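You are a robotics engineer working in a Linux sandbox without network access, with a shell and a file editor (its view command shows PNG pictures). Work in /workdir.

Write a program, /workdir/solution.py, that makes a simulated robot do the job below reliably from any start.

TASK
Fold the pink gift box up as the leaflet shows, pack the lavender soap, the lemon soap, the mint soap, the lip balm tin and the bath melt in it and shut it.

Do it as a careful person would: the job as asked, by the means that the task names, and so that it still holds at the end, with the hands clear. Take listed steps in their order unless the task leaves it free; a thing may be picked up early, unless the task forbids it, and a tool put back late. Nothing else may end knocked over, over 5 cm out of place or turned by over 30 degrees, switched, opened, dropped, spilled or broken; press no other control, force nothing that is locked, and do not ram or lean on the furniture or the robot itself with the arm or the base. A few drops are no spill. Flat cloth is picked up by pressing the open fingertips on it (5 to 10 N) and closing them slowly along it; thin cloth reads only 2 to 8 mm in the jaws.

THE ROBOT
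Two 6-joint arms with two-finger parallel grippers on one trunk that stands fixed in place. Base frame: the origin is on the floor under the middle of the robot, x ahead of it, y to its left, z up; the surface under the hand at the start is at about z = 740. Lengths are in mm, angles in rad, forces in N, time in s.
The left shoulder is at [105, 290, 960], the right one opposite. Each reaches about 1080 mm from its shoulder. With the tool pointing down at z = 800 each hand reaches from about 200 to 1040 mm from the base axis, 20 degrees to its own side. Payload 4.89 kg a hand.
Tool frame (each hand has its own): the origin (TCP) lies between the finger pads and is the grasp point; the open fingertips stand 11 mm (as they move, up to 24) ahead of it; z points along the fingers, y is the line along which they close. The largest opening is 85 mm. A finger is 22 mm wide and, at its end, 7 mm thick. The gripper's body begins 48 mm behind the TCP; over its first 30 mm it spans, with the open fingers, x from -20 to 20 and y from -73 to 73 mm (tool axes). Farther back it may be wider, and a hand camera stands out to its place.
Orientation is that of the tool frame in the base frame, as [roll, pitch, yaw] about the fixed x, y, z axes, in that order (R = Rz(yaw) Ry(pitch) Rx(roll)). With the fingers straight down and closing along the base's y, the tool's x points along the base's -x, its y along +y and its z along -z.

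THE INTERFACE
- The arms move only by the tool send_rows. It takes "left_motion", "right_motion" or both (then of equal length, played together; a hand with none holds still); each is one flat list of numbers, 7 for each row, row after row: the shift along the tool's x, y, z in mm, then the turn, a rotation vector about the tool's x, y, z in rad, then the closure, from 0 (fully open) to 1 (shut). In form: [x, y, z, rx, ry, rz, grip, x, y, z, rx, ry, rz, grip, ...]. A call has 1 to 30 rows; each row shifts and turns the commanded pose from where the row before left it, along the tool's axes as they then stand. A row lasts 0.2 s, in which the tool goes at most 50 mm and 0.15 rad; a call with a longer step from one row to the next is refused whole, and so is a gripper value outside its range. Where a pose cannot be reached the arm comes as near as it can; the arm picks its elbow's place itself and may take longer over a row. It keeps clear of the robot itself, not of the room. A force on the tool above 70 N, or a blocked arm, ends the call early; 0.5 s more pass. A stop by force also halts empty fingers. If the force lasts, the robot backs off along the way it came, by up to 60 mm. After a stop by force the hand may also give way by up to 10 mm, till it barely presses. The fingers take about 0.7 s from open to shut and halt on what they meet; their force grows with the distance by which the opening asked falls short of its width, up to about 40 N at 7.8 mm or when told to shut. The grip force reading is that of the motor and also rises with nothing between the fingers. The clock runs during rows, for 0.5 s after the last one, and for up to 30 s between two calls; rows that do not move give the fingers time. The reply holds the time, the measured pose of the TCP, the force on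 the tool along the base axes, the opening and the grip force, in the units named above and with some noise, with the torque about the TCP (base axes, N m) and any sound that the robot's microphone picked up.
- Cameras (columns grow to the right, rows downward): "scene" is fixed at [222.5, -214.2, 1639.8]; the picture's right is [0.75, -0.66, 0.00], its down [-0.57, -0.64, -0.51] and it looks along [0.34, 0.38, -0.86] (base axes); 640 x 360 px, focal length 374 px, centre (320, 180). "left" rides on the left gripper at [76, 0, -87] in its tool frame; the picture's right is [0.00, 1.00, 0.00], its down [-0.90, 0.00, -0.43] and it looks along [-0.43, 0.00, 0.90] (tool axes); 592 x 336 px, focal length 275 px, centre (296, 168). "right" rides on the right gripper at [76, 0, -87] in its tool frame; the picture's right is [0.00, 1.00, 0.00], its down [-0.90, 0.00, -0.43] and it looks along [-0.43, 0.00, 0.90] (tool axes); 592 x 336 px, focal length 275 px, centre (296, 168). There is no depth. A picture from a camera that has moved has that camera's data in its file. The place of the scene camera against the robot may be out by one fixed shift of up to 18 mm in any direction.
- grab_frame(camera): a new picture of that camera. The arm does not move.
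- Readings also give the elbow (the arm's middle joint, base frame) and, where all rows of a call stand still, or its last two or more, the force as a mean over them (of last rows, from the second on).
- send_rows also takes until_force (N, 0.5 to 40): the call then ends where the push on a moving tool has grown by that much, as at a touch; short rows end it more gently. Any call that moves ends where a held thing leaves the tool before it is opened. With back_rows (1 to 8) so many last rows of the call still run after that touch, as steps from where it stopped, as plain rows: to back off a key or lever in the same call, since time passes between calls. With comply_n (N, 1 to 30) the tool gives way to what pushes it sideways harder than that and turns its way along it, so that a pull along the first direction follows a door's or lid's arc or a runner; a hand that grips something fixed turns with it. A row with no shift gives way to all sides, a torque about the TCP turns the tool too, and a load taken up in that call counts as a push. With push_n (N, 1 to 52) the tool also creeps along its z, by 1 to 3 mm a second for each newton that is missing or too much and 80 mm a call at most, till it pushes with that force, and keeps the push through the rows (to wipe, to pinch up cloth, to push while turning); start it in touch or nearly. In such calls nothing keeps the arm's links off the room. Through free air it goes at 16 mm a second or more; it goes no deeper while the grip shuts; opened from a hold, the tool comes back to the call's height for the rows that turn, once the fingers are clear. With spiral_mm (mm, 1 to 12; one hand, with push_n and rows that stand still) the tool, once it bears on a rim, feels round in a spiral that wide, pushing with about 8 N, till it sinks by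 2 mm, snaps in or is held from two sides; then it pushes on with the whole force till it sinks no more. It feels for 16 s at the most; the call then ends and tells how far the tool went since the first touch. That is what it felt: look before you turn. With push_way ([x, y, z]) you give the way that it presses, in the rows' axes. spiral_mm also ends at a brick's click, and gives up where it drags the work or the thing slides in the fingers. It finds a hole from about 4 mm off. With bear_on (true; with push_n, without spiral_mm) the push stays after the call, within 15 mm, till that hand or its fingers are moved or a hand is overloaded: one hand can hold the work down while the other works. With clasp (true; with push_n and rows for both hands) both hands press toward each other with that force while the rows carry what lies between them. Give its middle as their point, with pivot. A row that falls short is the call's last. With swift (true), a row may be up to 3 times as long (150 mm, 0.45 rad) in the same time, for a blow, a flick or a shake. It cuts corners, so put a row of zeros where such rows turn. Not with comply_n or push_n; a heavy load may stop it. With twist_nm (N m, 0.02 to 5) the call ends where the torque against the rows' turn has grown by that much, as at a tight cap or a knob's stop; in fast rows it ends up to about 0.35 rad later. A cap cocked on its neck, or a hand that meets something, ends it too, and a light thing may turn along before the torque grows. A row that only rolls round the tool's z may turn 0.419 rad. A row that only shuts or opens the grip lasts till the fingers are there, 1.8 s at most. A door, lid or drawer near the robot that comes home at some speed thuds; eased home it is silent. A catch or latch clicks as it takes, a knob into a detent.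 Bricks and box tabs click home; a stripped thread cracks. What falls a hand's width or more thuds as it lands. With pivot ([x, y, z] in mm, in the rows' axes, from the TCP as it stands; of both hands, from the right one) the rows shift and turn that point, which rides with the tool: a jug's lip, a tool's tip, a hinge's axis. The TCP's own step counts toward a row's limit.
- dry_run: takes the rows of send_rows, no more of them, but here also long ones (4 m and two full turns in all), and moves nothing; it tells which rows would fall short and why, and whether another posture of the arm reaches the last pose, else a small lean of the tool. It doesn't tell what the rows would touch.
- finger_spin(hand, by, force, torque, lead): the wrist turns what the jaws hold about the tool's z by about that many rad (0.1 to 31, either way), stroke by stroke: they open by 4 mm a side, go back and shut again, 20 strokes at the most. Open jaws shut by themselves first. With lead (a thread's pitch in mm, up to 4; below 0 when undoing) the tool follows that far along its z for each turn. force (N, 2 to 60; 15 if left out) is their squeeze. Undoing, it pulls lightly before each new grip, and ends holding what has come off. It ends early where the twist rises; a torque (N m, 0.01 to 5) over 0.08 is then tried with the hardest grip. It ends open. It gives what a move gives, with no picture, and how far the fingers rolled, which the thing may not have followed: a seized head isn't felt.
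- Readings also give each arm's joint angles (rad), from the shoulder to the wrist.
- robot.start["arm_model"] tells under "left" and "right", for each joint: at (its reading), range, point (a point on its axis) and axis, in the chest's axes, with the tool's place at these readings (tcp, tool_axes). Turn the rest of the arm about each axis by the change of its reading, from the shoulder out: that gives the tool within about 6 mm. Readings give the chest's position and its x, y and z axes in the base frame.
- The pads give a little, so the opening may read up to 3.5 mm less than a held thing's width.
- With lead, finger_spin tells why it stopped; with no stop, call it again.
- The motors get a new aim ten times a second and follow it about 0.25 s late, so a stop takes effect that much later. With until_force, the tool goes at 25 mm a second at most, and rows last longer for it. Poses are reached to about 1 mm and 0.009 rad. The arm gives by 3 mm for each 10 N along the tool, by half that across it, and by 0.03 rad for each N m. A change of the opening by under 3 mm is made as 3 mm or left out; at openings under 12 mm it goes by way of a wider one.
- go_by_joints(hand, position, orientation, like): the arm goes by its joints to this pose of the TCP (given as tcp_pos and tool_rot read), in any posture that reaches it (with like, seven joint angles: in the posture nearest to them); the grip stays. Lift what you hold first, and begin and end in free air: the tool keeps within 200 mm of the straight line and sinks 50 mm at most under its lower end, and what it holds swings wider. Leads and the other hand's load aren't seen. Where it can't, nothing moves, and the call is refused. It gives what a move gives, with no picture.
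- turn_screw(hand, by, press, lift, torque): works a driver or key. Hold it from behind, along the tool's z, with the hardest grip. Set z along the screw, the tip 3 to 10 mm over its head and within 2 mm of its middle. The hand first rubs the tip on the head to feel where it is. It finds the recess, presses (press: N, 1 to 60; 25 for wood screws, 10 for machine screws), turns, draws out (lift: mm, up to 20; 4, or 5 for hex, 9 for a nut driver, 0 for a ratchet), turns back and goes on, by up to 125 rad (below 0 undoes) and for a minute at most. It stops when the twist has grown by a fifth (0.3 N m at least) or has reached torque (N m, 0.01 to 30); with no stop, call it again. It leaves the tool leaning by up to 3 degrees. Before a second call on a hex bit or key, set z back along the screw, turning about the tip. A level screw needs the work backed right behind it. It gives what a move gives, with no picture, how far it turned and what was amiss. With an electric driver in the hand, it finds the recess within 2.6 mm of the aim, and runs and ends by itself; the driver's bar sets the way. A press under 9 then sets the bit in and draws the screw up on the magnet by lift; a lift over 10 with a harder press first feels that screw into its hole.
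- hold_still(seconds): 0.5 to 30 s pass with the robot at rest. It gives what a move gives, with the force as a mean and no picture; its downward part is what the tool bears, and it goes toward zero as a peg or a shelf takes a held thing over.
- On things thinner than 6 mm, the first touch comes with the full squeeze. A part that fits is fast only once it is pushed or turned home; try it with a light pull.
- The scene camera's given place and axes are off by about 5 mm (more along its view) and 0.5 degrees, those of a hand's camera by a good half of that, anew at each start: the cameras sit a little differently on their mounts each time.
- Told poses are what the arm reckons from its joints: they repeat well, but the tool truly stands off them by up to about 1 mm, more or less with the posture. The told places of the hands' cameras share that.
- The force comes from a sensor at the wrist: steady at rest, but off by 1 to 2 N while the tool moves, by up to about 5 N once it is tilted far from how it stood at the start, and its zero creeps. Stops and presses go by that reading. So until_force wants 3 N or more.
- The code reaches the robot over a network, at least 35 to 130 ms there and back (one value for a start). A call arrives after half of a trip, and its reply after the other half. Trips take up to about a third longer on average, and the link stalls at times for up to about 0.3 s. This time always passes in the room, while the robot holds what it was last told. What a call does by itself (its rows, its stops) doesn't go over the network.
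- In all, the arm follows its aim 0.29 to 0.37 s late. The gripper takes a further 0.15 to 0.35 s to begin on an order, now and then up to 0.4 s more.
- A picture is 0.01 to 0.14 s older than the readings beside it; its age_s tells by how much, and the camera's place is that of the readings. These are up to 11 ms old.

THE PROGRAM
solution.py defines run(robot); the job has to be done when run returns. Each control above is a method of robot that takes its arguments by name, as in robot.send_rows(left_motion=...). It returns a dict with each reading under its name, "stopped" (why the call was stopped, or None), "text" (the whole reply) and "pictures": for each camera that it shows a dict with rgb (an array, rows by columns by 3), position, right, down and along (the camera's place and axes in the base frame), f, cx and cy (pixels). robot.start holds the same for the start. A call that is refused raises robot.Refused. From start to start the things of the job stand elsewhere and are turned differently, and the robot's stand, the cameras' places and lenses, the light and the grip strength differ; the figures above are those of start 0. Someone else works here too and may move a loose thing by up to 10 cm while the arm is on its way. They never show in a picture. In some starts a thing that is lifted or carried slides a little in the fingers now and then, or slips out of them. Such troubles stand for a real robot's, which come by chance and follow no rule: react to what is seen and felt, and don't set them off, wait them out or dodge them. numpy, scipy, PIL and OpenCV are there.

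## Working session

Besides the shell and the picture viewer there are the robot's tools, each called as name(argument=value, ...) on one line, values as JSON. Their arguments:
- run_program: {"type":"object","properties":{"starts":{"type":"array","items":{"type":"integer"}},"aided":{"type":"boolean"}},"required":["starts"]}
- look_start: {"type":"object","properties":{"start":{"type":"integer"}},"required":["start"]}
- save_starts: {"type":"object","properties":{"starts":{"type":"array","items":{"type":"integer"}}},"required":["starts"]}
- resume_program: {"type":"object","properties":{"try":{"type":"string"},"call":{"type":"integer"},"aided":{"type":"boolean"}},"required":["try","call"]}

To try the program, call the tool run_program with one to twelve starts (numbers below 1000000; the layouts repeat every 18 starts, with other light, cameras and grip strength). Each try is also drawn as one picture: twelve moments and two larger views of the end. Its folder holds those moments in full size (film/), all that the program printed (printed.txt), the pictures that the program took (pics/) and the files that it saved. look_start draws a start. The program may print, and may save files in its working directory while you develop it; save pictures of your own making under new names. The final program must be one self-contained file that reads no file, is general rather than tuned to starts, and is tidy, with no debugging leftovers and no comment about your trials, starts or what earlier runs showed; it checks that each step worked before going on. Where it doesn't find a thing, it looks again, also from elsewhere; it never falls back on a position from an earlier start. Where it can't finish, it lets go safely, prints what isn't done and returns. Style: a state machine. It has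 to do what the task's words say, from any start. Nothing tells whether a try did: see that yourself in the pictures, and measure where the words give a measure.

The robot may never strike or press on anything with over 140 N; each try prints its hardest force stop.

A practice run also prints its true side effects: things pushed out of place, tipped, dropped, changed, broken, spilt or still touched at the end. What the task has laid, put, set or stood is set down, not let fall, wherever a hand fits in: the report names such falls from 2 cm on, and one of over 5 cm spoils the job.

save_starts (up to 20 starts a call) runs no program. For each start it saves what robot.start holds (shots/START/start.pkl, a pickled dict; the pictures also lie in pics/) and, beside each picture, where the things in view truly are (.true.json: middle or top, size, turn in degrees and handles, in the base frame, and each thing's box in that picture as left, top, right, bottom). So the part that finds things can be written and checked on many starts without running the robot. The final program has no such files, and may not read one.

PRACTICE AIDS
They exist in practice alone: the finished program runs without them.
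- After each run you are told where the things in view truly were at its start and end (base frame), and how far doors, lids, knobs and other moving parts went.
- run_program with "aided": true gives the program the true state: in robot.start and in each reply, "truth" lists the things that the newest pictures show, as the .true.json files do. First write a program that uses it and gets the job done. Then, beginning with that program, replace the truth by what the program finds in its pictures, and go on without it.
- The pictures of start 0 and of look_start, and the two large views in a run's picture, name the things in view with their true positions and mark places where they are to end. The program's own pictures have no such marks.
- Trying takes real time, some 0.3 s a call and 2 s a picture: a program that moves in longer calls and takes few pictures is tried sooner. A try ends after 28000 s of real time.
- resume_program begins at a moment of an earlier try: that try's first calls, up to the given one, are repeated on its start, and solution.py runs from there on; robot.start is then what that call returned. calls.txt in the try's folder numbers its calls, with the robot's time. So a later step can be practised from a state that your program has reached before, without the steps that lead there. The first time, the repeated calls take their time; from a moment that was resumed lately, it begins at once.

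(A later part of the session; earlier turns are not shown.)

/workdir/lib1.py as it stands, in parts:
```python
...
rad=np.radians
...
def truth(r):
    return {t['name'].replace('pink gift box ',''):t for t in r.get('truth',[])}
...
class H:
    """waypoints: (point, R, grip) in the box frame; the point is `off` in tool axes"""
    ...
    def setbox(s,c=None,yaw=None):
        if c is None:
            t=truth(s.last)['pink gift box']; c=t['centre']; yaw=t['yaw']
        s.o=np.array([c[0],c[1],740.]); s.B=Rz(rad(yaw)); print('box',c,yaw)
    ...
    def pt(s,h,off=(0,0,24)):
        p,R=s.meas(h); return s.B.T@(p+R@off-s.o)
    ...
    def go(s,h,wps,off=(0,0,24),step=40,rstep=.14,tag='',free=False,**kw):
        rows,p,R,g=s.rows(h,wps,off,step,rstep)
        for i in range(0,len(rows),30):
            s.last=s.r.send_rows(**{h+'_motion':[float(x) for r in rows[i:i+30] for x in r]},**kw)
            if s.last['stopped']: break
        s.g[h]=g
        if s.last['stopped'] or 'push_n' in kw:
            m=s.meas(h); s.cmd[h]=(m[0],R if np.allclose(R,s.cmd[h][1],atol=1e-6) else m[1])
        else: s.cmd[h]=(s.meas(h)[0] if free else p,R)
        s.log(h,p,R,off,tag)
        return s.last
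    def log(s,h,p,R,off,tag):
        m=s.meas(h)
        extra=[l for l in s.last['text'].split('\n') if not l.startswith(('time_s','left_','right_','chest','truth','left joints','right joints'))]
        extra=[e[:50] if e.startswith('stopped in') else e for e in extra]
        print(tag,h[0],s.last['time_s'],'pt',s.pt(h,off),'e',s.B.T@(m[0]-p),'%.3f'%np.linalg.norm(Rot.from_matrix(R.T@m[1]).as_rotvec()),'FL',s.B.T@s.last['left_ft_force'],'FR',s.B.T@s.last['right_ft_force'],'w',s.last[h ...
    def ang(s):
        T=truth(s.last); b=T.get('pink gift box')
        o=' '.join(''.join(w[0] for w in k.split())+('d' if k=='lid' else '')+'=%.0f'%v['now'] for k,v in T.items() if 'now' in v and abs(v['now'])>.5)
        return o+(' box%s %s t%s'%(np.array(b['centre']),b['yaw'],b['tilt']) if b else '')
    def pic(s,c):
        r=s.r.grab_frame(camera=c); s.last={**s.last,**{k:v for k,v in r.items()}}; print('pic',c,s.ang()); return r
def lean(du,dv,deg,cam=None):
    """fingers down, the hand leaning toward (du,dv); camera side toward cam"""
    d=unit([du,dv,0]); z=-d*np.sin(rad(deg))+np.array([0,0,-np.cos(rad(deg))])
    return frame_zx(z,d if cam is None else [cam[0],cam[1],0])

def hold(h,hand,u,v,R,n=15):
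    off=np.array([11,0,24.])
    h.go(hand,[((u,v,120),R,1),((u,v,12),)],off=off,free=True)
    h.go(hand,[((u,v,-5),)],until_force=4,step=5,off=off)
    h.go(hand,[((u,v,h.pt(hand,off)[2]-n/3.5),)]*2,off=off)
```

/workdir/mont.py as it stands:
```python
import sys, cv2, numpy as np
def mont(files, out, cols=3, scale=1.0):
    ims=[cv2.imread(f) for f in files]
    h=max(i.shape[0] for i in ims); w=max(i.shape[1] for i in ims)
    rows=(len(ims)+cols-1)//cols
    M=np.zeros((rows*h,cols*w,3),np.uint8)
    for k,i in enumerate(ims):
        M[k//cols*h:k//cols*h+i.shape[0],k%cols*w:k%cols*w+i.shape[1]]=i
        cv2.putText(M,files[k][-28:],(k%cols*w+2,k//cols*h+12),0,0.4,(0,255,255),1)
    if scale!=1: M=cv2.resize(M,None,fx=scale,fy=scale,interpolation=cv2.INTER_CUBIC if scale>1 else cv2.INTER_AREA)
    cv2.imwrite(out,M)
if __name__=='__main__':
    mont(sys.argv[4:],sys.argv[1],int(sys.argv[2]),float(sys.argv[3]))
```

run_program(starts=[4], aided=true)

```text
start 4: the program ran to its end; ended at 24 s after 15 calls; force stops 0; side effects: gift box is still touched; picture: runs/006_start4/film.png
truly, at the start (base frame, mm): pink gift box middle [446.0, 214.0, 741.0], turned -78.0 degrees; lavender soap middle [334.0, -142.0, 753.0], turned -69.0 degrees; pink gift box inside top [448.0, 215.0, 743.0], turned -78.0 degrees; lemon soap middle [363.0, -219.0, 753.0], turned -69.0 degrees; mint soap middle [394.0, -120.0, 753.0], turned -69.0 degrees; lip balm tin middle [425.0, -197.0, 753.0], turned -69.0 degrees; bath melt middle [468.0, -134.0, 753.0], turned -69.0 degrees; pink gift box back wall middle [545.0, 236.0, 741.0], turned to -0.0 degrees (shut 90.0, open 0.0); pink gift box right back ear middle [569.0, 123.0, 741.0], turned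 to 0.0 degrees (shut 90.0, open 0.0); pink gift box left back ear middle [520.0, 348.0, 741.0], turned to 0.0 degrees (shut 90.0, open 0.0); pink gift box lid middle [638.0, 256.0, 741.0], turned to 0.0 degrees (shut 90.0, open 0.0); pink gift box right side middle [471.0, 101.0, 741.0], turned to 0.0 degrees (shut 90.0, open 0.0); pink gift box left side middle [422.0, 327.0, 741.0], turned to 0.0 degrees (shut 90.0, open 0.0); pink gift box right lid wing middle [663.0, 154.0, 741.0], turned to 0.0 degrees (shut 90.0, open 0.0); pink gift box front wall middle [348.0, 193.0, 741.0], turned to -0.0 degrees (shut 90.0, open 0.0); pink gift box left lid wing middle [619.0, 360.0, 741.0], turned to 0.0 degrees (shut 90.0, open 0.0)
truly, at the end (base frame, mm): pink gift box middle [448.0, 209.0, 741.0], turned -77.0 degrees; lavender soap middle [334.0, -142.0, 753.0], turned -69.0 degrees; lemon soap middle [363.0, -219.0, 753.0], turned -69.0 degrees; mint soap middle [394.0, -120.0, 753.0], turned -69.0 degrees; lip balm tin middle [425.0, -197.0, 753.0], turned -69.0 degrees; bath melt middle [468.0, -134.0, 753.0], turned -69.0 degrees; pink gift box left side middle [422.0, 322.0, 742.0], turned to 0.3 degrees (shut 90.0, open 0.0); pink gift box right side middle [473.0, 96.0, 742.0], turned to 0.0 degrees (shut 90.0, open 0.0); pink gift box left back ear middle [520.0, 344.0, 742.0], turned to 0.0 degrees (shut 90.0, open 0.0); pink gift box front wall middle [349.0, 187.0, 742.0], turned to 0.0 degrees (shut 90.0, open 0.0); pink gift box back wall middle [546.0, 231.0, 741.0], turned to -0.0 degrees (shut 90.0, open 0.0); pink gift box left front ear middle [323.0, 300.0, 742.0], turned to 0.0 degrees (shut 90.0, open 0.0); pink gift box right front ear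 middle [373.0, 74.0, 742.0], turned to 0.0 degrees (shut 90.0, open 0.0); pink gift box right back ear middle [571.0, 118.0, 742.0], turned to 0.0 degrees (shut 90.0, open 0.0); pink gift box wall top middle [323.0, 181.0, 742.0], turned to -0.0 degrees (shut 90.0, open 0.0); pink gift box inner wall middle [296.0, 175.0, 742.0], turned to -0.0 degrees (shut 90.0, open 0.0)
truly, parts that move: pink gift box back wall turns from 90 (shut) to 0 (open) degrees: -0 at the start, -0 to -0 on the way, -0 at the end; pink gift box right back ear turns from 90 (shut) to 0 (open) degrees: 0 at the start, 0 to 0 on the way, 0 at the end; pink gift box left back ear turns from 90 (shut) to 0 (open) degrees: 0 at the start, 0 to 0 on the way, 0 at the end; pink gift box lid turns from 90 (shut) to 0 (open) degrees: 0 at the start, 0 to 0 on the way, 0 at the end; pink gift box right side turns from 90 (shut) to 0 (open) degrees: 0 at the start, 0 to 0 on the way, 0 at the end; pink gift box left side turns from 90 (shut) to 0 (open) degrees: 0 at the start, 0 to 0.3 on the way, 0.3 at the end; pink gift box right lid wing turns from 90 (shut) to 0 (open) degrees: 0 at the start, 0 to 0 on the way, 0 at the end; pink gift box front wall turns from 90 (shut) to 0 (open) degrees: -0 at the start, -0 to -0 on the way, 0 at the end
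box [446.0, 214.0, 741.0] -78.0
 l 2.9 pt [-150.    -0.6  150.5] e [ 0.  -0.7  0.5] 0.005 FL [-0.1  0.3  0.2] FR [-0.1 -0.1 -0.1] w 0.0  box[446. 214. 741.] -78.0 t0
 r 6.8 pt [50.4 -0.  12.1] e [ 0.3 -0.   0.1] 0.004 FL [0.3 0.1 0.2] FR [1.1 1.5 0.6] w 0.0  box[446. 214. 741.] -78.0 t0
 r 8.4 pt [49.8  0.2  3.2] e [-0.3  0.2  8.2] 0.006 FL [-0.1 -0.1  0.2] FR [0.9 1.7 0.5] w 0.0  box[446. 214. 741.] -78.0 t0 stopped in row 4 (right hand): the force on the to
 r 9.5 pt [49.7  0.2  2.8] e [-0.3  0.1  5.3] 0.005 FL [-0.3 -0.   0.3] FR [ 1.   2.  10.9] w 0.0  box[446. 214. 741.] -78.0 t0
 l 11.1 pt [-148.4   -1.    11. ] e [-0.3 -1.   1. ] 0.003 FL [-0.1  0.7  0.5] FR [ 1.1  1.  12. ] w 0.0  box[446. 214. 741.] -78.0 t0
 l 12.7 pt [-148.2    0.2   -0.1] e [-0.1  0.2  4.9] 0.003 FL [-0.3  0.3  0.6] FR [1.  1.1 1.5] w 0.0  box[446. 214. 741.] -78.0 t0 stopped in row 4 (left hand): the force on the too
 l 15.0 pt [-135.2    1.     0.5] e [-0.1  0.9  0.1] 0.006 FL [-1.3  0.4  0.3] FR [1.7 1.3 1.2] w 0.0  box[447. 210. 741.] -77.0 t0
r 43.7264327372898
 l 16.2 pt [-134.4    1.1    0.6] e [-0.1  0.1  0.1] 0.005 FL [-1.3  0.3  0. ] FR [2.2 1.2 1.5] w 0.0  box[448. 209. 742.] -77.0 t0
 l 17.6 pt [-134.3    1.1    2.6] e [-0.1  1.  -0. ] 0.005 FL [-0.3  0.5 -0.2] FR [2.  0.9 1.7] w 0.0  box[448. 209. 741.] -77.0 t0
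 l 18.9 pt [-134.2    0.9    4.7] e [-0.1  0.8  0. ] 0.005 FL [-0.1  0.3 -0.3] FR [1.9 1.1 1.7] w 0.0  box[448. 209. 741.] -77.0 t0
 l 20.3 pt [-133.2    1.1    6.9] e [ 0.4  1.  -0.5] 0.005 FL [-0.3  0.1  0.1] FR [1.8 1.2 1.7] w 0.0  box[448. 209. 741.] -77.0 t0
 l 22.1 pt [-131.6    0.5   14.1] e [0.1 0.4 0.1] 0.005 FL [-0.   0.4  0.1] FR [1.7 1.  1.6] w 0.0  box[448. 209. 741.] -77.0 t0
 l 23.8 pt [-128.1    1.    20.3] e [0.5 0.9 0.1] 0.005 FL [0.1 0.3 0.1] FR [1.7 1.4 1.4] w 0.0  box[448. 209. 741.] -77.0 t0
pic left  box[448. 209. 741.] -77.0 t0
pic scene  box[448. 209. 741.] -77.0 t0
```

```bash
cd /workdir; python3 - <<'E'
s=open('lib1.py').read()
s=s.replace("""    h.go(hand,[((u,v,h.pt(hand,off)[2]-n/3.5),)]*2,off=off)
""","""    h.go(hand,[(None,)]*4,off=off,push_n=n,bear_on=True,push_way=[float(x) for x in R.T@[0,0,-1]])
""")
open('lib1.py','w').write(s)
E
cat lib1.py > solution.py; cat >> solution.py <<'E'
def run(robot):
    h=H(robot); h.setbox()
    RL=lean(-1,0,0); RR=lean(1,0,25)
    o=(-11,0,24)
    h.go('left',[((-150,0,150),RL,1)],off=o)
    hold(h,'right',50,0,RR,20)
    h.go('left',[((-148,0,10),)],off=o,free=True)
    h.go('left',[((-148,0,-5),)],off=o,until_force=4,step=5)
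    z=h.pt('left',o)[2]
    h.go('left',[((-148,0,z+.6),),((-135,0,z+.6),)],off=o,until_force=4,step=2)
    q=h.pt('left',o)
    r=-91.5-q[0]; print('r',r)
    h.go('left',[(q+[1,0,0],)]*2,off=o)
    for a in (3,6,10,20,30):
        h.go('left',[((-91.5-(r-1)*np.cos(rad(a)),0,q[2]+r*np.sin(rad(a))*.9),)]*2,off=o,step=2)
    h.pic('left');h.pic('scene')
E
```

```text
(no output)
```

run_program(starts=[4], aided=true)

```text
start 4: the program ran to its end; ended at 25 s after 15 calls; force stops 0; side effects: gift box is still touched; picture: runs/007_start4/film.png
truly, at the start (base frame, mm): pink gift box middle [446.0, 214.0, 741.0], turned -78.0 degrees; lavender soap middle [334.0, -142.0, 753.0], turned -69.0 degrees; pink gift box inside top [448.0, 215.0, 743.0], turned -78.0 degrees; lemon soap middle [363.0, -219.0, 753.0], turned -69.0 degrees; mint soap middle [394.0, -120.0, 753.0], turned -69.0 degrees; lip balm tin middle [425.0, -197.0, 753.0], turned -69.0 degrees; bath melt middle [468.0, -134.0, 753.0], turned -69.0 degrees; pink gift box back wall middle [545.0, 236.0, 741.0], turned to -0.0 degrees (shut 90.0, open 0.0); pink gift box right back ear middle [569.0, 123.0, 741.0], turned to 0.0 degrees (shut 90.0, open 0.0); pink gift box left back ear middle [520.0, 348.0, 741.0], turned to 0.0 degrees (shut 90.0, open 0.0); pink gift box lid middle [638.0, 256.0, 741.0], turned to 0.0 degrees (shut 90.0, open 0.0); pink gift box right side middle [471.0, 101.0, 741.0], turned to 0.0 degrees (shut 90.0, open 0.0); pink gift box left side middle [422.0, 327.0, 741.0], turned to 0.0 degrees (shut 90.0, open 0.0); pink gift box right lid wing middle [663.0, 154.0, 741.0], turned to 0.0 degrees (shut 90.0, open 0.0); pink gift box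 front wall middle [348.0, 193.0, 741.0], turned to -0.0 degrees (shut 90.0, open 0.0); pink gift box left lid wing middle [619.0, 360.0, 741.0], turned to 0.0 degrees (shut 90.0, open 0.0)
truly, at the end (base frame, mm): pink gift box middle [447.0, 214.0, 741.0], turned -78.0 degrees; lavender soap middle [334.0, -142.0, 753.0], turned -69.0 degrees; lemon soap middle [363.0, -219.0, 753.0], turned -69.0 degrees; mint soap middle [394.0, -120.0, 753.0], turned -69.0 degrees; lip balm tin middle [425.0, -197.0, 753.0], turned -69.0 degrees; bath melt middle [468.0, -134.0, 753.0], turned -69.0 degrees; pink gift box left side middle [422.0, 327.0, 742.0], turned to 1.2 degrees (shut 90.0, open 0.0); pink gift box right side middle [471.0, 101.0, 741.0], turned to 0.0 degrees (shut 90.0, open 0.0); pink gift box left back ear middle [520.0, 349.0, 742.0], turned to 0.0 degrees (shut 90.0, open 0.0); pink gift box left front ear middle [322.0, 306.0, 742.0], turned to -0.0 degrees (shut 90.0, open 0.0); pink gift box front wall middle [348.0, 193.0, 742.0], turned to 0.0 degrees (shut 90.0, open 0.0); pink gift box back wall middle [545.0, 236.0, 741.0], turned to 0.0 degrees (shut 90.0, open 0.0); pink gift box right back ear middle [569.0, 123.0, 741.0], turned to 0.0 degrees (shut 90.0, open 0.0); pink gift box right front ear middle [371.0, 80.0, 742.0], turned to 0.0 degrees (shut 90.0, open 0.0); pink gift box wall top middle [321.0, 187.0, 742.0], turned to -0.0 degrees (shut 90.0, open 0.0); pink gift box inner wall middle [295.0, 181.0, 742.0], turned to -0.0 degrees (shut 90.0, open 0.0)
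truly, parts that move: pink gift box back wall turns from 90 (shut) to 0 (open) degrees: -0 at the start, -0 to -0 on the way, 0 at the end; pink gift box right back ear turns from 90 (shut) to 0 (open) degrees: 0 at the start, 0 to 0 on the way, 0 at the end; pink gift box left back ear turns from 90 (shut) to 0 (open) degrees: 0 at the start, 0 to 0 on the way, 0 at the end; pink gift box lid turns from 90 (shut) to 0 (open) degrees: 0 at the start, 0 to 0 on the way, -0 at the end; pink gift box right side turns from 90 (shut) to 0 (open) degrees: 0 at the start, 0 to 0 on the way, 0 at the end; pink gift box left side turns from 90 (shut) to 0 (open) degrees: 0 at the start, 0 to 2.8 on the way, 1.2 at the end; pink gift box right lid wing turns from 90 (shut) to 0 (open) degrees: 0 at the start, 0 to 0 on the way, 0 at the end; pink gift box front wall turns from 90 (shut) to 0 (open) degrees: -0 at the start, -0 to -0 on the way, 0 at the end
box [446.0, 214.0, 741.0] -78.0
 l 2.9 pt [-150.    -0.6  150.5] e [ 0.  -0.7  0.5] 0.005 FL [-0.1  0.3  0.2] FR [-0.1 -0.1 -0.1] w 0.0  box[446. 214. 741.] -78.0 t0
 r 6.8 pt [50.4 -0.  12.1] e [ 0.3 -0.   0.1] 0.004 FL [0.3 0.1 0.2] FR [1.1 1.5 0.6] w 0.0  box[446. 214. 741.] -78.0 t0
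 r 8.4 pt [49.8  0.2  3.2] e [-0.3  0.2  8.2] 0.006 FL [-0.1 -0.1  0.2] FR [0.9 1.7 0.5] w 0.0  box[446. 214. 741.] -78.0 t0 stopped in row 4 (right hand): the force on the to
 r 9.9 pt [49.7  0.2  2.7] e [ 0.1 -0.  -0.5] 0.004 FL [-0.  -0.2  0.5] FR [ 2.6 -3.4 19.9] w 0.0  box[446. 214. 741.] -78.0 t0
 l 11.5 pt [-148.8   -0.6   10.3] e [-0.7 -0.6  0.3] 0.003 FL [ 0.6  0.2 -0.2] FR [ 2.8 -3.7 20.2] w 0.0  box[446. 214. 741.] -78.0 t0
 l 13.2 pt [-147.8    0.3   -0. ] e [0.3 0.2 5. ] 0.005 FL [-0.1 -0.3  0.4] FR [ 2.7 -2.9 19.7] w 0.0  box[446. 214. 741.] -78.0 t0 stopped in row 4 (left hand): the force on the too
 l 15.5 pt [-139.6    0.5    0.4] e [-4.5  0.4 -0.2] 0.005 FL [-0.9  0.9 -0.5] FR [ 2.8 -3.2 20. ] w 0.0  box[446. 214. 741.] -78.0 t0 stopped in row 8 (left hand): the force on the too
r 48.07764173087165
 l 16.6 pt [-139.6    0.4    0.4] e [-0.9 -0.2  0.1] 0.008 FL [-3.3  0.6  0. ] FR [ 2.8 -3.1 19.8] w 0.0  box[446. 214. 741.] -78.0 t0
 l 18.0 pt [-139.4    0.3    2.5] e [-0.7  0.2 -0. ] 0.008 FL [-3.3  0.9 -0.9] FR [ 2.7 -2.9 19.8] w 0.0 ls=3 box[446. 214. 741.] -78.0 t0
 l 19.4 pt [-138.4    0.     4.6] e [-0.1 -0.  -0.3] 0.005 FL [ 0.1 -0.1  0. ] FR [ 2.4 -2.7 19.8] w 0.0 ls=1 box[446. 214. 741.] -78.0 t0
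 l 20.9 pt [-138.4   -0.4    7.5] e [-0.5 -0.5 -0.4] 0.005 FL [ 0.1  0.2 -0.2] FR [ 2.6 -2.4 19.6] w 0.0 ls=1 box[446. 214. 741.] -78.0 t0
 l 22.8 pt [-136.1   -0.1   15.5] e [-0.3 -0.2  0.3] 0.005 FL [-0.2  0.  -0.4] FR [ 2.6 -2.6 19.6] w 0.0 ls=1 box[446. 214. 741.] -78.0 t0
 l 24.6 pt [-132.1    0.4   21.6] e [ 0.2  0.4 -0.4] 0.005 FL [-0.2  0.5  0.1] FR [ 2.6 -2.3 19.7] w 0.0 ls=1 box[447. 214. 741.] -78.0 t0
pic left ls=1 box[447. 214. 741.] -78.0 t0
pic scene ls=1 box[447. 214. 741.] -78.0 t0
```

```bash
cd /workdir; python3 - <<'E'
s=open('lib1.py').read()
s=s.replace("print(tag,h[0],s.last['time_s'],'pt',s.pt(h,off),'e',s.B.T@(m[0]-p),'%.3f'%np.linalg.norm(Rot.from_matrix(R.T@m[1]).as_rotvec()),'FL',s.B.T@s.last['left_ft_force'],'FR',s.B.T@s.last['right_ft_force'],'w',s.last[h+'_width'],s.ang(),*extra)",
"f=lambda v:'('+' '.join('%.1f'%x for x in v)+')'\n        print(tag,h[0],'%.0f'%s.last['time_s'],f(s.pt(h,off)),'e'+f(s.B.T@(m[0]-p)),'L'+f(s.B.T@s.last['left_ft_force']),'R'+f(s.B.T@s.last['right_ft_force']),'w%.0f'%s.last[h+'_width'],s.ang(),*extra)")
s=s.replace("e[:50] if","'TOUCH' if 'changed by as much' in e else e[:150] if")
s=s.replace("' box%s %s t%s'%(np.array(b['centre']),b['yaw'],b['tilt'])","' B%d,%d,%d/%d/%d'%(*b['centre'],b['yaw'],b['tilt'])")
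open('lib1.py','w').write(s)
E
cat lib1.py > solution.py; cat >> solution.py <<'E'
def run(robot):
    h=H(robot); h.setbox()
    RL=lean(-1,0,0); RR=lean(1,0,30)
    o=(-11,0,24)
    h.go('left',[((-150,0,150),RL,1)],off=o)
    hold(h,'right',60,0,RR,25)
    h.go('left',[((-148,0,10),)],off=o,free=True)
    h.go('left',[((-148,0,-5),)],off=o,until_force=4,step=5)
    z=h.pt('left',o)[2]
    h.go('left',[((-148,0,z+.1),),((-135,0,z+.1),)],off=o,until_force=4,step=2)
    q=h.pt('left',o)
    r=-91.5-q[0]; print('r',r)
    h.go('left',[(q+[2.5,0,0],)]*2,off=o)
    arc=lambda a,r:np.array([-91.5-r*np.cos(rad(a)),0,1.5+r*np.sin(rad(a))])
    h.go('left',[(arc(a,r-2.5)-[0,0,1.5],) for a in range(4,41,4)],off=o)
    h.pic('left')
    h.go('left',[(arc(40,r+8),)]*3,off=o)
    h.go('left',[(None,)]*25,off=o)
    RL=lean(-1,0,30)
    h.go('left',[((-155,0,40),RL),((-150,0,16),)],off=o)
    for A in (60,75,90,100,110,120,130,140):
        n=lambda a:np.array([-np.sin(rad(a)),0,-np.cos(rad(a))])
        h.go('left',[(arc(a,36)+1.5*n(a),lean(-1,0,max(30,95-a))) for a in range(A-30 if A>60 else 30,A+1,5)]+[(None,)]*2,off=o,tag='A%d'%A)
        h.go('left',[(arc(a,36)+1.5*n(a),lean(-1,0,max(30,95-a))) for a in range(A,max(A-56,29),-5)]+[(None,)]*2,off=o,tag='rel')
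    h.go('left',[(None,)]*25,off=o)
    h.pic('left');h.pic('scene')
E
```

```text
(no output)
```

run_program(starts=[4], aided=true)

```text
start 4: the program ran to its end; ended at 82 s after 32 calls; force stops 4, the hardest at 70 N; side effects: none; picture: runs/008_start4/film.png
truly, at the start (base frame, mm): pink gift box middle [446.0, 214.0, 741.0], turned -78.0 degrees; lavender soap middle [334.0, -142.0, 753.0], turned -69.0 degrees; pink gift box inside top [448.0, 215.0, 743.0], turned -78.0 degrees; lemon soap middle [363.0, -219.0, 753.0], turned -69.0 degrees; mint soap middle [394.0, -120.0, 753.0], turned -69.0 degrees; lip balm tin middle [425.0, -197.0, 753.0], turned -69.0 degrees; bath melt middle [468.0, -134.0, 753.0], turned -69.0 degrees; pink gift box back wall middle [545.0, 236.0, 741.0], turned to -0.0 degrees (shut 90.0, open 0.0); pink gift box right back ear middle [569.0, 123.0, 741.0], turned to 0.0 degrees (shut 90.0, open 0.0); pink gift box left back ear middle [520.0, 348.0, 741.0], turned to 0.0 degrees (shut 90.0, open 0.0); pink gift box lid middle [638.0, 256.0, 741.0], turned to 0.0 degrees (shut 90.0, open 0.0); pink gift box right side middle [471.0, 101.0, 741.0], turned to 0.0 degrees (shut 90.0, open 0.0); pink gift box left side middle [422.0, 327.0, 741.0], turned to 0.0 degrees (shut 90.0, open 0.0); pink gift box right lid wing middle [663.0, 154.0, 741.0], turned to 0.0 degrees (shut 90.0, open 0.0); pink gift box front wall middle [348.0, 193.0, 741.0], turned to -0.0 degrees (shut 90.0, open 0.0); pink gift box left lid wing middle [619.0, 360.0, 741.0], turned to 0.0 degrees (shut 90.0, open 0.0)
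truly, at the end (base frame, mm): pink gift box middle [451.0, 222.0, 742.0], turned -78.0 degrees; lavender soap middle [334.0, -142.0, 753.0], turned -69.0 degrees; lemon soap middle [363.0, -219.0, 753.0], turned -69.0 degrees; mint soap middle [394.0, -120.0, 753.0], turned -69.0 degrees; lip balm tin middle [425.0, -197.0, 753.0], turned -69.0 degrees; bath melt middle [468.0, -134.0, 753.0], turned -69.0 degrees; pink gift box left side middle [427.0, 335.0, 742.0], turned to 0.0 degrees (shut 90.0, open 0.0); pink gift box right side middle [476.0, 109.0, 742.0], turned to 0.0 degrees (shut 90.0, open 0.0); pink gift box left front ear middle [327.0, 313.0, 742.0], turned to 0.0 degrees (shut 90.0, open 0.0); pink gift box right front ear middle [376.0, 87.0, 742.0], turned to 0.0 degrees (shut 90.0, open 0.0); pink gift box left back ear middle [525.0, 356.0, 742.0], turned to 0.0 degrees (shut 90.0, open 0.0); pink gift box right back ear middle [574.0, 130.0, 742.0], turned to 0.0 degrees (shut 90.0, open 0.0); pink gift box front wall middle [353.0, 200.0, 742.0], turned to 0.0 degrees (shut 90.0, open 0.0); pink gift box back wall middle [550.0, 243.0, 741.0], turned to -0.0 degrees (shut 90.0, open 0.0); pink gift box wall top middle [326.0, 194.0, 742.0], turned to -0.0 degrees (shut 90.0, open 0.0); pink gift box inner wall middle [300.0, 189.0, 742.0], turned to -0.0 degrees (shut 90.0, open 0.0)
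truly, parts that move: pink gift box back wall turns from 90 (shut) to 0 (open) degrees: -0 at the start, -0 to -0 on the way, -0 at the end; pink gift box right back ear turns from 90 (shut) to 0 (open) degrees: 0 at the start, 0 to 0 on the way, 0 at the end; pink gift box left back ear turns from 90 (shut) to 0 (open) degrees: 0 at the start, 0 to 0 on the way, 0 at the end; pink gift box lid turns from 90 (shut) to 0 (open) degrees: 0 at the start, 0 to 0 on the way, 0 at the end; pink gift box right side turns from 90 (shut) to 0 (open) degrees: 0 at the start, 0 to 0 on the way, 0 at the end; pink gift box left side turns from 90 (shut) to 0 (open) degrees: 0 at the start, 0 to 0 on the way, 0 at the end; pink gift box right lid wing turns from 90 (shut) to 0 (open) degrees: 0 at the start, 0 to 0 on the way, 0 at the end; pink gift box front wall turns from 90 (shut) to 0 (open) degrees: -0 at the start, -0 to -0 on the way, 0 at the end
orce on the tool passed its limit at 70 N (the readings are from after the stop); the commanded pose is now the mea
A75 l 35 (-103.0 -0.1 35.4) e(-0.8 -0.1 -0.7) L(-1.4 0.5 0.4) R(1.4 1.6 0.7) w0  B449,218,742/-78/0 stops so far: 2, the hardest at 70 N
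rel l 37 (-121.4 0.3 23.8) e(2.4 0.3 9.4) L(-0.9 0.9 0.8) R(1.7 1.3 0.2) w0  B450,219,742/-78/0 stops so far: 3, the hardest at 70 N stopped in row 10 (left hand): the force on the tool passed its limit at 70 N (the readings are from after the stop); the commanded pose is now the me
A90 l 40 (-93.2 0.5 36.6) e(-0.4 0.6 -1.1) L(-1.4 0.1 -0.2) R(1.3 1.9 0.3) w0  B450,219,742/-78/0 stops so far: 3, the hardest at 70 N
rel l 44 (-120.4 0.3 23.2) e(1.6 0.4 3.9) L(-1.2 1.0 1.0) R(1.7 1.9 0.5) w0  B451,221,742/-78/0 stops so far: 4, the hardest at 70 N stopped in row 13 (left hand): the force on the tool passed its limit at 70 N (the readings are from after the stop); the commanded pose is now the me
A100 l 47 (-87.1 0.2 37.1) e(-0.6 0.2 -0.4) L(-1.5 0.4 -0.3) R(1.6 2.0 0.5) w0  B451,222,742/-78/0 stops so far: 4, the hardest at 70 N
rel l 50 (-118.4 0.5 25.7) e(-0.4 0.5 -0.3) L(-1.7 0.7 0.7) R(1.7 2.0 0.8) w0  B451,222,742/-78/0 stops so far: 4, the hardest at 70 N
A110 l 53 (-81.1 0.3 36.1) e(-0.6 0.4 0.1) L(-1.3 0.4 0.4) R(1.5 1.9 1.1) w0  B451,222,742/-78/0 stops so far: 4, the hardest at 70 N
rel l 57 (-113.9 -0.2 30.0) e(-0.6 -0.0 -0.2) L(-1.2 1.2 0.2) R(2.0 1.7 0.6) w0  B451,222,742/-78/0 stops so far: 4, the hardest at 70 N
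A120 l 60 (-75.2 0.1 33.7) e(-0.5 0.2 0.1) L(-1.2 0.9 0.1) R(1.8 1.8 0.5) w0  B451,222,742/-78/0 stops so far: 4, the hardest at 70 N
rel l 63 (-108.1 0.5 33.5) e(-0.2 0.6 -0.2) L(-0.8 0.6 0.5) R(1.7 1.8 0.4) w0  B451,222,742/-78/0 stops so far: 4, the hardest at 70 N
A130 l 66 (-70.5 0.1 29.9) e(-1.1 0.2 -0.3) L(-1.4 0.4 0.8) R(1.8 1.7 0.6) w0  B451,222,742/-78/0 stops so far: 4, the hardest at 70 N
rel l 69 (-102.4 0.2 36.3) e(-0.3 0.3 0.2) L(-1.0 0.7 0.5) R(1.8 2.0 0.6) w0  B451,222,742/-78/0 stops so far: 4, the hardest at 70 N
A140 l 72 (-65.7 -0.3 26.0) e(-0.9 -0.1 0.0) L(-1.1 0.9 0.4) R(1.9 1.8 0.6) w0  B451,222,742/-78/0 stops so far: 4, the hardest at 70 N
rel l 75 (-96.6 -0.5 37.2) e(-0.6 -0.4 -0.2) L(-0.8 0.6 0.0) R(1.7 1.9 0.7) w0  B451,222,742/-78/0 stops so far: 4, the hardest at 70 N
 l 81 (-96.6 -0.5 37.1) e(-0.6 -0.4 -0.3) L(-0.9 0.3 0.3) R(1.7 1.9 0.6) w0  B451,222,742/-78/0 stops so far: 4, the hardest at 70 N
pic left  B451,222,742/-78/0
pic scene  B451,222,742/-78/0
```

```bash
cd /workdir; head -17 runs/008_start4/printed.txt | cut -c1-170; python3 mont.py v/a.png 3 1.0 $(ls runs/008_start4/pics/*.png | tail -n +4)
```

```text
box [446.0, 214.0, 741.0] -78.0
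 l 3 (-150.0 -0.6 150.8) e(0.0 -0.7 0.8) L(0.4 0.5 0.2) R(0.2 0.6 -0.3) w0  B446,214,741/-78/0
 r 7 (60.0 -0.4 11.7) e(0.1 -0.4 -0.3) L(0.5 0.2 0.4) R(1.5 1.4 0.8) w0  B446,214,741/-78/0
 r 8 (59.9 1.1 3.1) e(0.0 1.0 8.1) L(0.6 0.4 0.2) R(1.8 2.3 1.5) w0  B446,214,741/-78/0 TOUCH
 r 10 (60.0 0.8 2.6) e(0.2 -0.4 -0.5) L(0.6 0.5 0.4) R(3.7 -3.8 25.7) w0  B446,214,741/-78/0
 l 12 (-148.0 -1.4 10.4) e(0.0 -1.4 0.4) L(0.0 0.5 0.6) R(3.5 -4.0 26.1) w0  B446,214,741/-78/0
 l 13 (-147.6 0.1 0.1) e(0.4 0.1 5.1) L(-0.1 0.0 0.2) R(3.6 -3.3 25.4) w0  B446,214,741/-78/0 TOUCH
 l 15 (-144.0 -0.1 0.2) e(-9.0 -0.2 -0.0) L(0.2 0.7 0.4) R(3.5 -3.3 25.4) w0  B446,214,741/-78/0 TOUCH
r 52.523599603974304
 l 16 (-142.2 -0.0 -0.2) e(-0.6 0.1 -0.4) L(-0.6 -0.2 1.1) R(3.4 -3.4 25.4) w0  B446,214,741/-78/0
 l 19 (-130.3 0.3 32.1) e(-0.5 0.2 -0.1) L(-0.4 -0.2 -0.3) R(3.2 -3.2 25.8) w0  B446,214,741/-78/0
pic left  B446,214,741/-78/0
 l 20 (-138.2 0.3 40.0) e(-0.3 0.2 -0.4) L(0.2 0.2 0.1) R(3.2 -3.0 25.9) w0  B446,214,741/-78/0
 l 26 (-138.2 0.3 40.0) e(-0.3 0.2 -0.4) L(0.2 0.2 0.0) R(3.0 -2.6 25.3) w0  B447,215,741/-78/0
 l 28 (-150.7 0.2 16.1) e(-0.8 0.2 0.0) L(-0.9 0.6 0.8) R(3.8 -3.2 26.0) w0  B447,215,741/-78/0
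A60 l 30 (-131.8 1.3 18.2) e(-24.2 1.2 -22.3) L(-1.4 1.4 0.4) R(1.8 0.5 3.4) w0  B447,215,741/-78/0 stops so far: 1, the hardest at 70 N stopped in row 6 (left hand): the
rel l 32 (-120.2 0.6 23.3) e(3.5 0.5 8.9) L(-0.9 0.6 0.7) R(1.4 1.2 0.5) w0  B448,216,742/-78/0 stops so far: 2, the hardest at 70 N stopped in row 9 (left hand): the for
```

View /workdir/v/a.png

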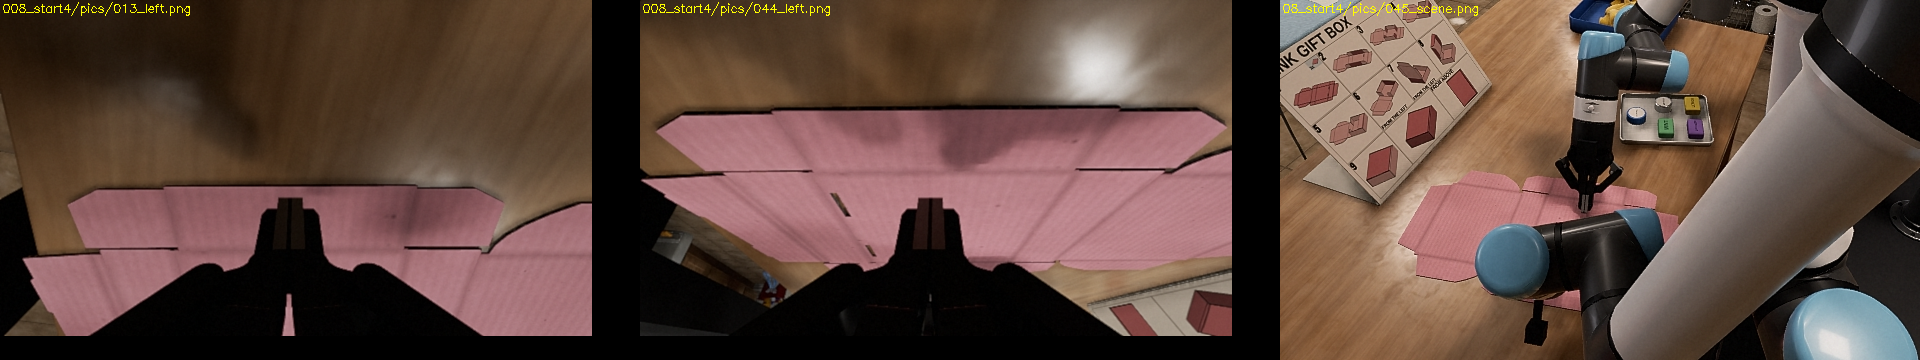

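```bash
cd /workdir; python3 - <<'E'
s=open('lib1.py').read()
s=s.replace("        s.log(h,p,R,off,tag)\n","        s.log(h,p,R,off,tag)\n        if s.last['stopped'] and 'changed by as much' not in s.last['stopped']: raise RuntimeError(s.last['stopped'])\n")
open('lib1.py','w').write(s)
E
cat lib1.py > solution.py; cat >> solution.py <<'E'
def run(robot):
    h=H(robot); h.setbox()
    RL=lean(-1,0,0); RR=lean(1,0,30)
    o=(-11,0,24)
    h.go('left',[((-150,0,150),RL,1)],off=o)
    hold(h,'right',60,0,RR,25)
    h.go('left',[((-148,0,10),)],off=o,free=True)
    h.go('left',[((-148,0,-5),)],off=o,until_force=4,step=5)
    z=h.pt('left',o)[2]
    h.go('left',[((-148,0,z+1),),((-135,0,z+1),)],off=o,until_force=4,step=2)
    q=h.pt('left',o); q[2]=z+.1
    r=-91.5-q[0]; print('r',r)
    h.go('left',[(q,),(q+[2.5,0,0],),(None,)],off=o)
    arc=lambda a,r:np.array([-91.5-r*np.cos(rad(a)),0,1.5+r*np.sin(rad(a))])
    h.go('left',[(arc(a,r-2.5)-[0,0,1.5],) for a in range(4,41,4)],off=o)
    h.pic('left')
    h.go('left',[(arc(40,r+8),)]*3,off=o)
    h.go('left',[(None,)]*25,off=o)
    if truth(h.last)['left side']['now']<10: return
    RL=lean(-1,0,35)
    h.go('left',[((-155,0,40),RL),((-150,0,16),)],off=o)
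    for A in (60,75,90,100,110,120,130,140):
        n=lambda a:np.array([-np.sin(rad(a)),0,-np.cos(rad(a))])
        h.go('left',[(arc(a,36)+1.5*n(a),) for a in range(A-30 if A>60 else 30,A+1,5)]+[(None,)]*2,off=o,tag='A%d'%A)
        h.go('left',[(arc(a,36)+1.5*n(a),) for a in range(A,max(A-56,29),-5)]+[(None,)]*2,off=o,tag='rel')
    h.go('left',[(None,)]*25,off=o)
    h.pic('left');h.pic('scene')
E
```

```text
(no output)
```

run_program(starts=[4], aided=true)

```text
start 4: the program ran to its end; ended at 27 s after 12 calls; force stops 0; side effects: gift box is still touched; picture: runs/009_start4/film.png
truly, at the start (base frame, mm): pink gift box middle [446.0, 214.0, 741.0], turned -78.0 degrees; lavender soap middle [334.0, -142.0, 753.0], turned -69.0 degrees; pink gift box inside top [448.0, 215.0, 743.0], turned -78.0 degrees; lemon soap middle [363.0, -219.0, 753.0], turned -69.0 degrees; mint soap middle [394.0, -120.0, 753.0], turned -69.0 degrees; lip balm tin middle [425.0, -197.0, 753.0], turned -69.0 degrees; bath melt middle [468.0, -134.0, 753.0], turned -69.0 degrees; pink gift box back wall middle [545.0, 236.0, 741.0], turned to -0.0 degrees (shut 90.0, open 0.0); pink gift box right back ear middle [569.0, 123.0, 741.0], turned to 0.0 degrees (shut 90.0, open 0.0); pink gift box left back ear middle [520.0, 348.0, 741.0], turned to 0.0 degrees (shut 90.0, open 0.0); pink gift box lid middle [638.0, 256.0, 741.0], turned to 0.0 degrees (shut 90.0, open 0.0); pink gift box right side middle [471.0, 101.0, 741.0], turned to 0.0 degrees (shut 90.0, open 0.0); pink gift box left side middle [422.0, 327.0, 741.0], turned to 0.0 degrees (shut 90.0, open 0.0); pink gift box right lid wing middle [663.0, 154.0, 741.0], turned to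 0.0 degrees (shut 90.0, open 0.0); pink gift box front wall middle [348.0, 193.0, 741.0], turned to -0.0 degrees (shut 90.0, open 0.0); pink gift box left lid wing middle [619.0, 360.0, 741.0], turned to 0.0 degrees (shut 90.0, open 0.0)
truly, at the end (base frame, mm): pink gift box middle [447.0, 215.0, 741.0], turned -78.0 degrees; lavender soap middle [334.0, -142.0, 753.0], turned -69.0 degrees; lemon soap middle [363.0, -219.0, 753.0], turned -69.0 degrees; mint soap middle [394.0, -120.0, 753.0], turned -69.0 degrees; lip balm tin middle [425.0, -197.0, 753.0], turned -69.0 degrees; bath melt middle [468.0, -134.0, 753.0], turned -69.0 degrees; pink gift box right side middle [472.0, 102.0, 741.0], turned to 0.0 degrees (shut 90.0, open 0.0); pink gift box left side middle [422.0, 328.0, 742.0], turned to -0.0 degrees (shut 90.0, open 0.0); pink gift box right back ear middle [569.0, 123.0, 742.0], turned to 0.0 degrees (shut 90.0, open 0.0); pink gift box right front ear middle [371.0, 80.0, 742.0], turned to 0.0 degrees (shut 90.0, open 0.0); pink gift box left back ear middle [520.0, 349.0, 742.0], turned to 0.0 degrees (shut 90.0, open 0.0); pink gift box left front ear middle [322.0, 306.0, 742.0], turned to 0.0 degrees (shut 90.0, open 0.0); pink gift box front wall middle [348.0, 193.0, 742.0], turned to 0.0 degrees (shut 90.0, open 0.0); pink gift box back wall middle [545.0, 236.0, 741.0], turned to 0.0 degrees (shut 90.0, open 0.0); pink gift box wall top middle [322.0, 188.0, 742.0], turned to -0.0 degrees (shut 90.0, open 0.0); pink gift box inner wall middle [295.0, 182.0, 742.0], turned to -0.0 degrees (shut 90.0, open 0.0)
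truly, parts that move: pink gift box back wall turns from 90 (shut) to 0 (open) degrees: -0 at the start, -0 to -0 on the way, 0 at the end; pink gift box right back ear turns from 90 (shut) to 0 (open) degrees: 0 at the start, 0 to 0 on the way, 0 at the end; pink gift box left back ear turns from 90 (shut) to 0 (open) degrees: 0 at the start, 0 to 0 on the way, 0 at the end; pink gift box lid turns from 90 (shut) to 0 (open) degrees: 0 at the start, 0 to 0 on the way, 0 at the end; pink gift box right side turns from 90 (shut) to 0 (open) degrees: 0 at the start, 0 to 0 on the way, 0 at the end; pink gift box left side turns from 90 (shut) to 0 (open) degrees: 0 at the start, 0 to 0.2 on the way, -0 at the end; pink gift box right lid wing turns from 90 (shut) to 0 (open) degrees: 0 at the start, 0 to 0 on the way, 0 at the end; pink gift box front wall turns from 90 (shut) to 0 (open) degrees: -0 at the start, -0 to -0 on the way, 0 at the end
box [446.0, 214.0, 741.0] -78.0
 l 3 (-149.8 -0.8 150.6) e(0.2 -0.8 0.6) L(0.4 0.4 0.7) R(0.1 0.4 -0.7) w0  B446,214,741/-78/0
 r 7 (59.7 -0.4 11.5) e(-0.3 -0.4 -0.5) L(0.3 0.0 0.7) R(1.5 1.3 0.7) w0  B446,214,741/-78/0
 r 8 (60.3 0.9 3.0) e(0.3 0.8 8.0) L(-0.0 0.4 0.5) R(1.9 2.3 1.3) w0  B446,215,741/-78/0 TOUCH
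 r 10 (60.3 0.9 2.7) e(0.2 -0.0 -0.3) L(0.2 0.4 0.7) R(3.8 -4.3 25.5) w0  B446,215,741/-78/0
 l 12 (-147.2 -1.3 10.7) e(0.8 -1.2 0.7) L(-0.2 0.4 0.1) R(3.3 -4.6 25.5) w0  B447,215,741/-78/0
 l 14 (-148.0 0.4 0.0) e(0.0 0.4 5.0) L(-0.5 1.8 3.4) R(3.5 -4.1 25.6) w0  B447,215,741/-78/0 TOUCH
 l 16 (-139.9 -0.7 1.0) e(-4.9 -0.8 -0.0) L(-1.3 0.5 0.1) R(3.7 -3.9 25.4) w0  B447,215,741/-78/0 TOUCH
r 48.35292149389747
 l 17 (-139.8 0.1 0.2) e(-2.3 0.8 0.2) L(-7.0 -0.3 1.3) R(3.7 -3.6 25.1) w0  B447,215,741/-78/0
 l 20 (-126.4 0.3 29.0) e(0.2 0.3 -0.5) L(-0.4 0.2 -0.2) R(3.6 -3.2 25.0) w0  B447,215,741/-78/0
pic left  B447,215,741/-78/0
 l 21 (-134.5 -0.1 37.2) e(0.2 -0.1 -0.5) L(0.6 -0.0 0.1) R(3.7 -3.3 25.6) w0  B447,215,741/-78/0
 l 27 (-134.5 -0.1 37.1) e(0.2 -0.1 -0.6) L(0.1 0.1 0.1) R(3.4 -2.8 25.0) w0  B447,215,741/-78/0
```

```bash
cd /workdir; cat lib1.py > solution.py; cat >> solution.py <<'E'
def run(robot):
    h=H(robot); h.setbox(); log=h.log; h.log=lambda *a:None
    RL=lean(-1,0,0); RR=lean(1,0,30)
    o=(-11,0,24)
    h.go('left',[((-150,0,150),RL,1)],off=o)
    hold(h,'right',60,0,RR,25)
    h.pic('scene')
    for ln,inter,dz in [(0,1,.1),(0,2.5,.1),(-4,1.5,.1),(4,1.5,.1),(-15,1.5,.1)]:
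        h.go('left',[((-148,0,30),lean(-1,0,ln)),((-148,0,10),)],off=o,free=True)
        h.go('left',[((-148,0,-5),)],off=o,until_force=4,step=5)
        z=h.pt('left',o)[2]
        h.go('left',[((-148,0,z+1),),((-135,0,z+1),)],off=o,until_force=4,step=2)
        q=h.pt('left',o); q[2]=z+dz
        F0=h.B.T@h.last['left_ft_force']
        print('lean',ln,'inter',inter,'q',q)
        h.go('left',[(q,),(q+[inter,0,0],),(None,)],off=o)
        out=[]
        for k in (0,.7,1.4,2.1,2.8,3.5,5,7,10):
            h.go('left',[(q+[inter+48-np.sqrt(48**2-k*k),0,k],),(None,),(None,)],off=o)
            F=h.B.T@h.last['left_ft_force']; p=h.pt('left',o); a=truth(h.last)['left side']['now']
            out.append('u%.1f z%.1f F%.1f,%.1f a%.1f'%(p[0],p[2],F[0],F[2],a))
        print(' | '.join(out))
        h.go('left',[((-150,0,20),)],off=o)
        print('rest',truth(h.last)['left side']['now'])
        if truth(h.last)['left side']['now']>1:
            h.go('left',[((-130,0,30),lean(-1,0,0)),((-130,0,-5),)],off=o,until_force=6,step=5)
            h.go('left',[((-130,0,20),)],off=o)
            print('flat',truth(h.last)['left side']['now'])
E
```

```text
(no output)
```

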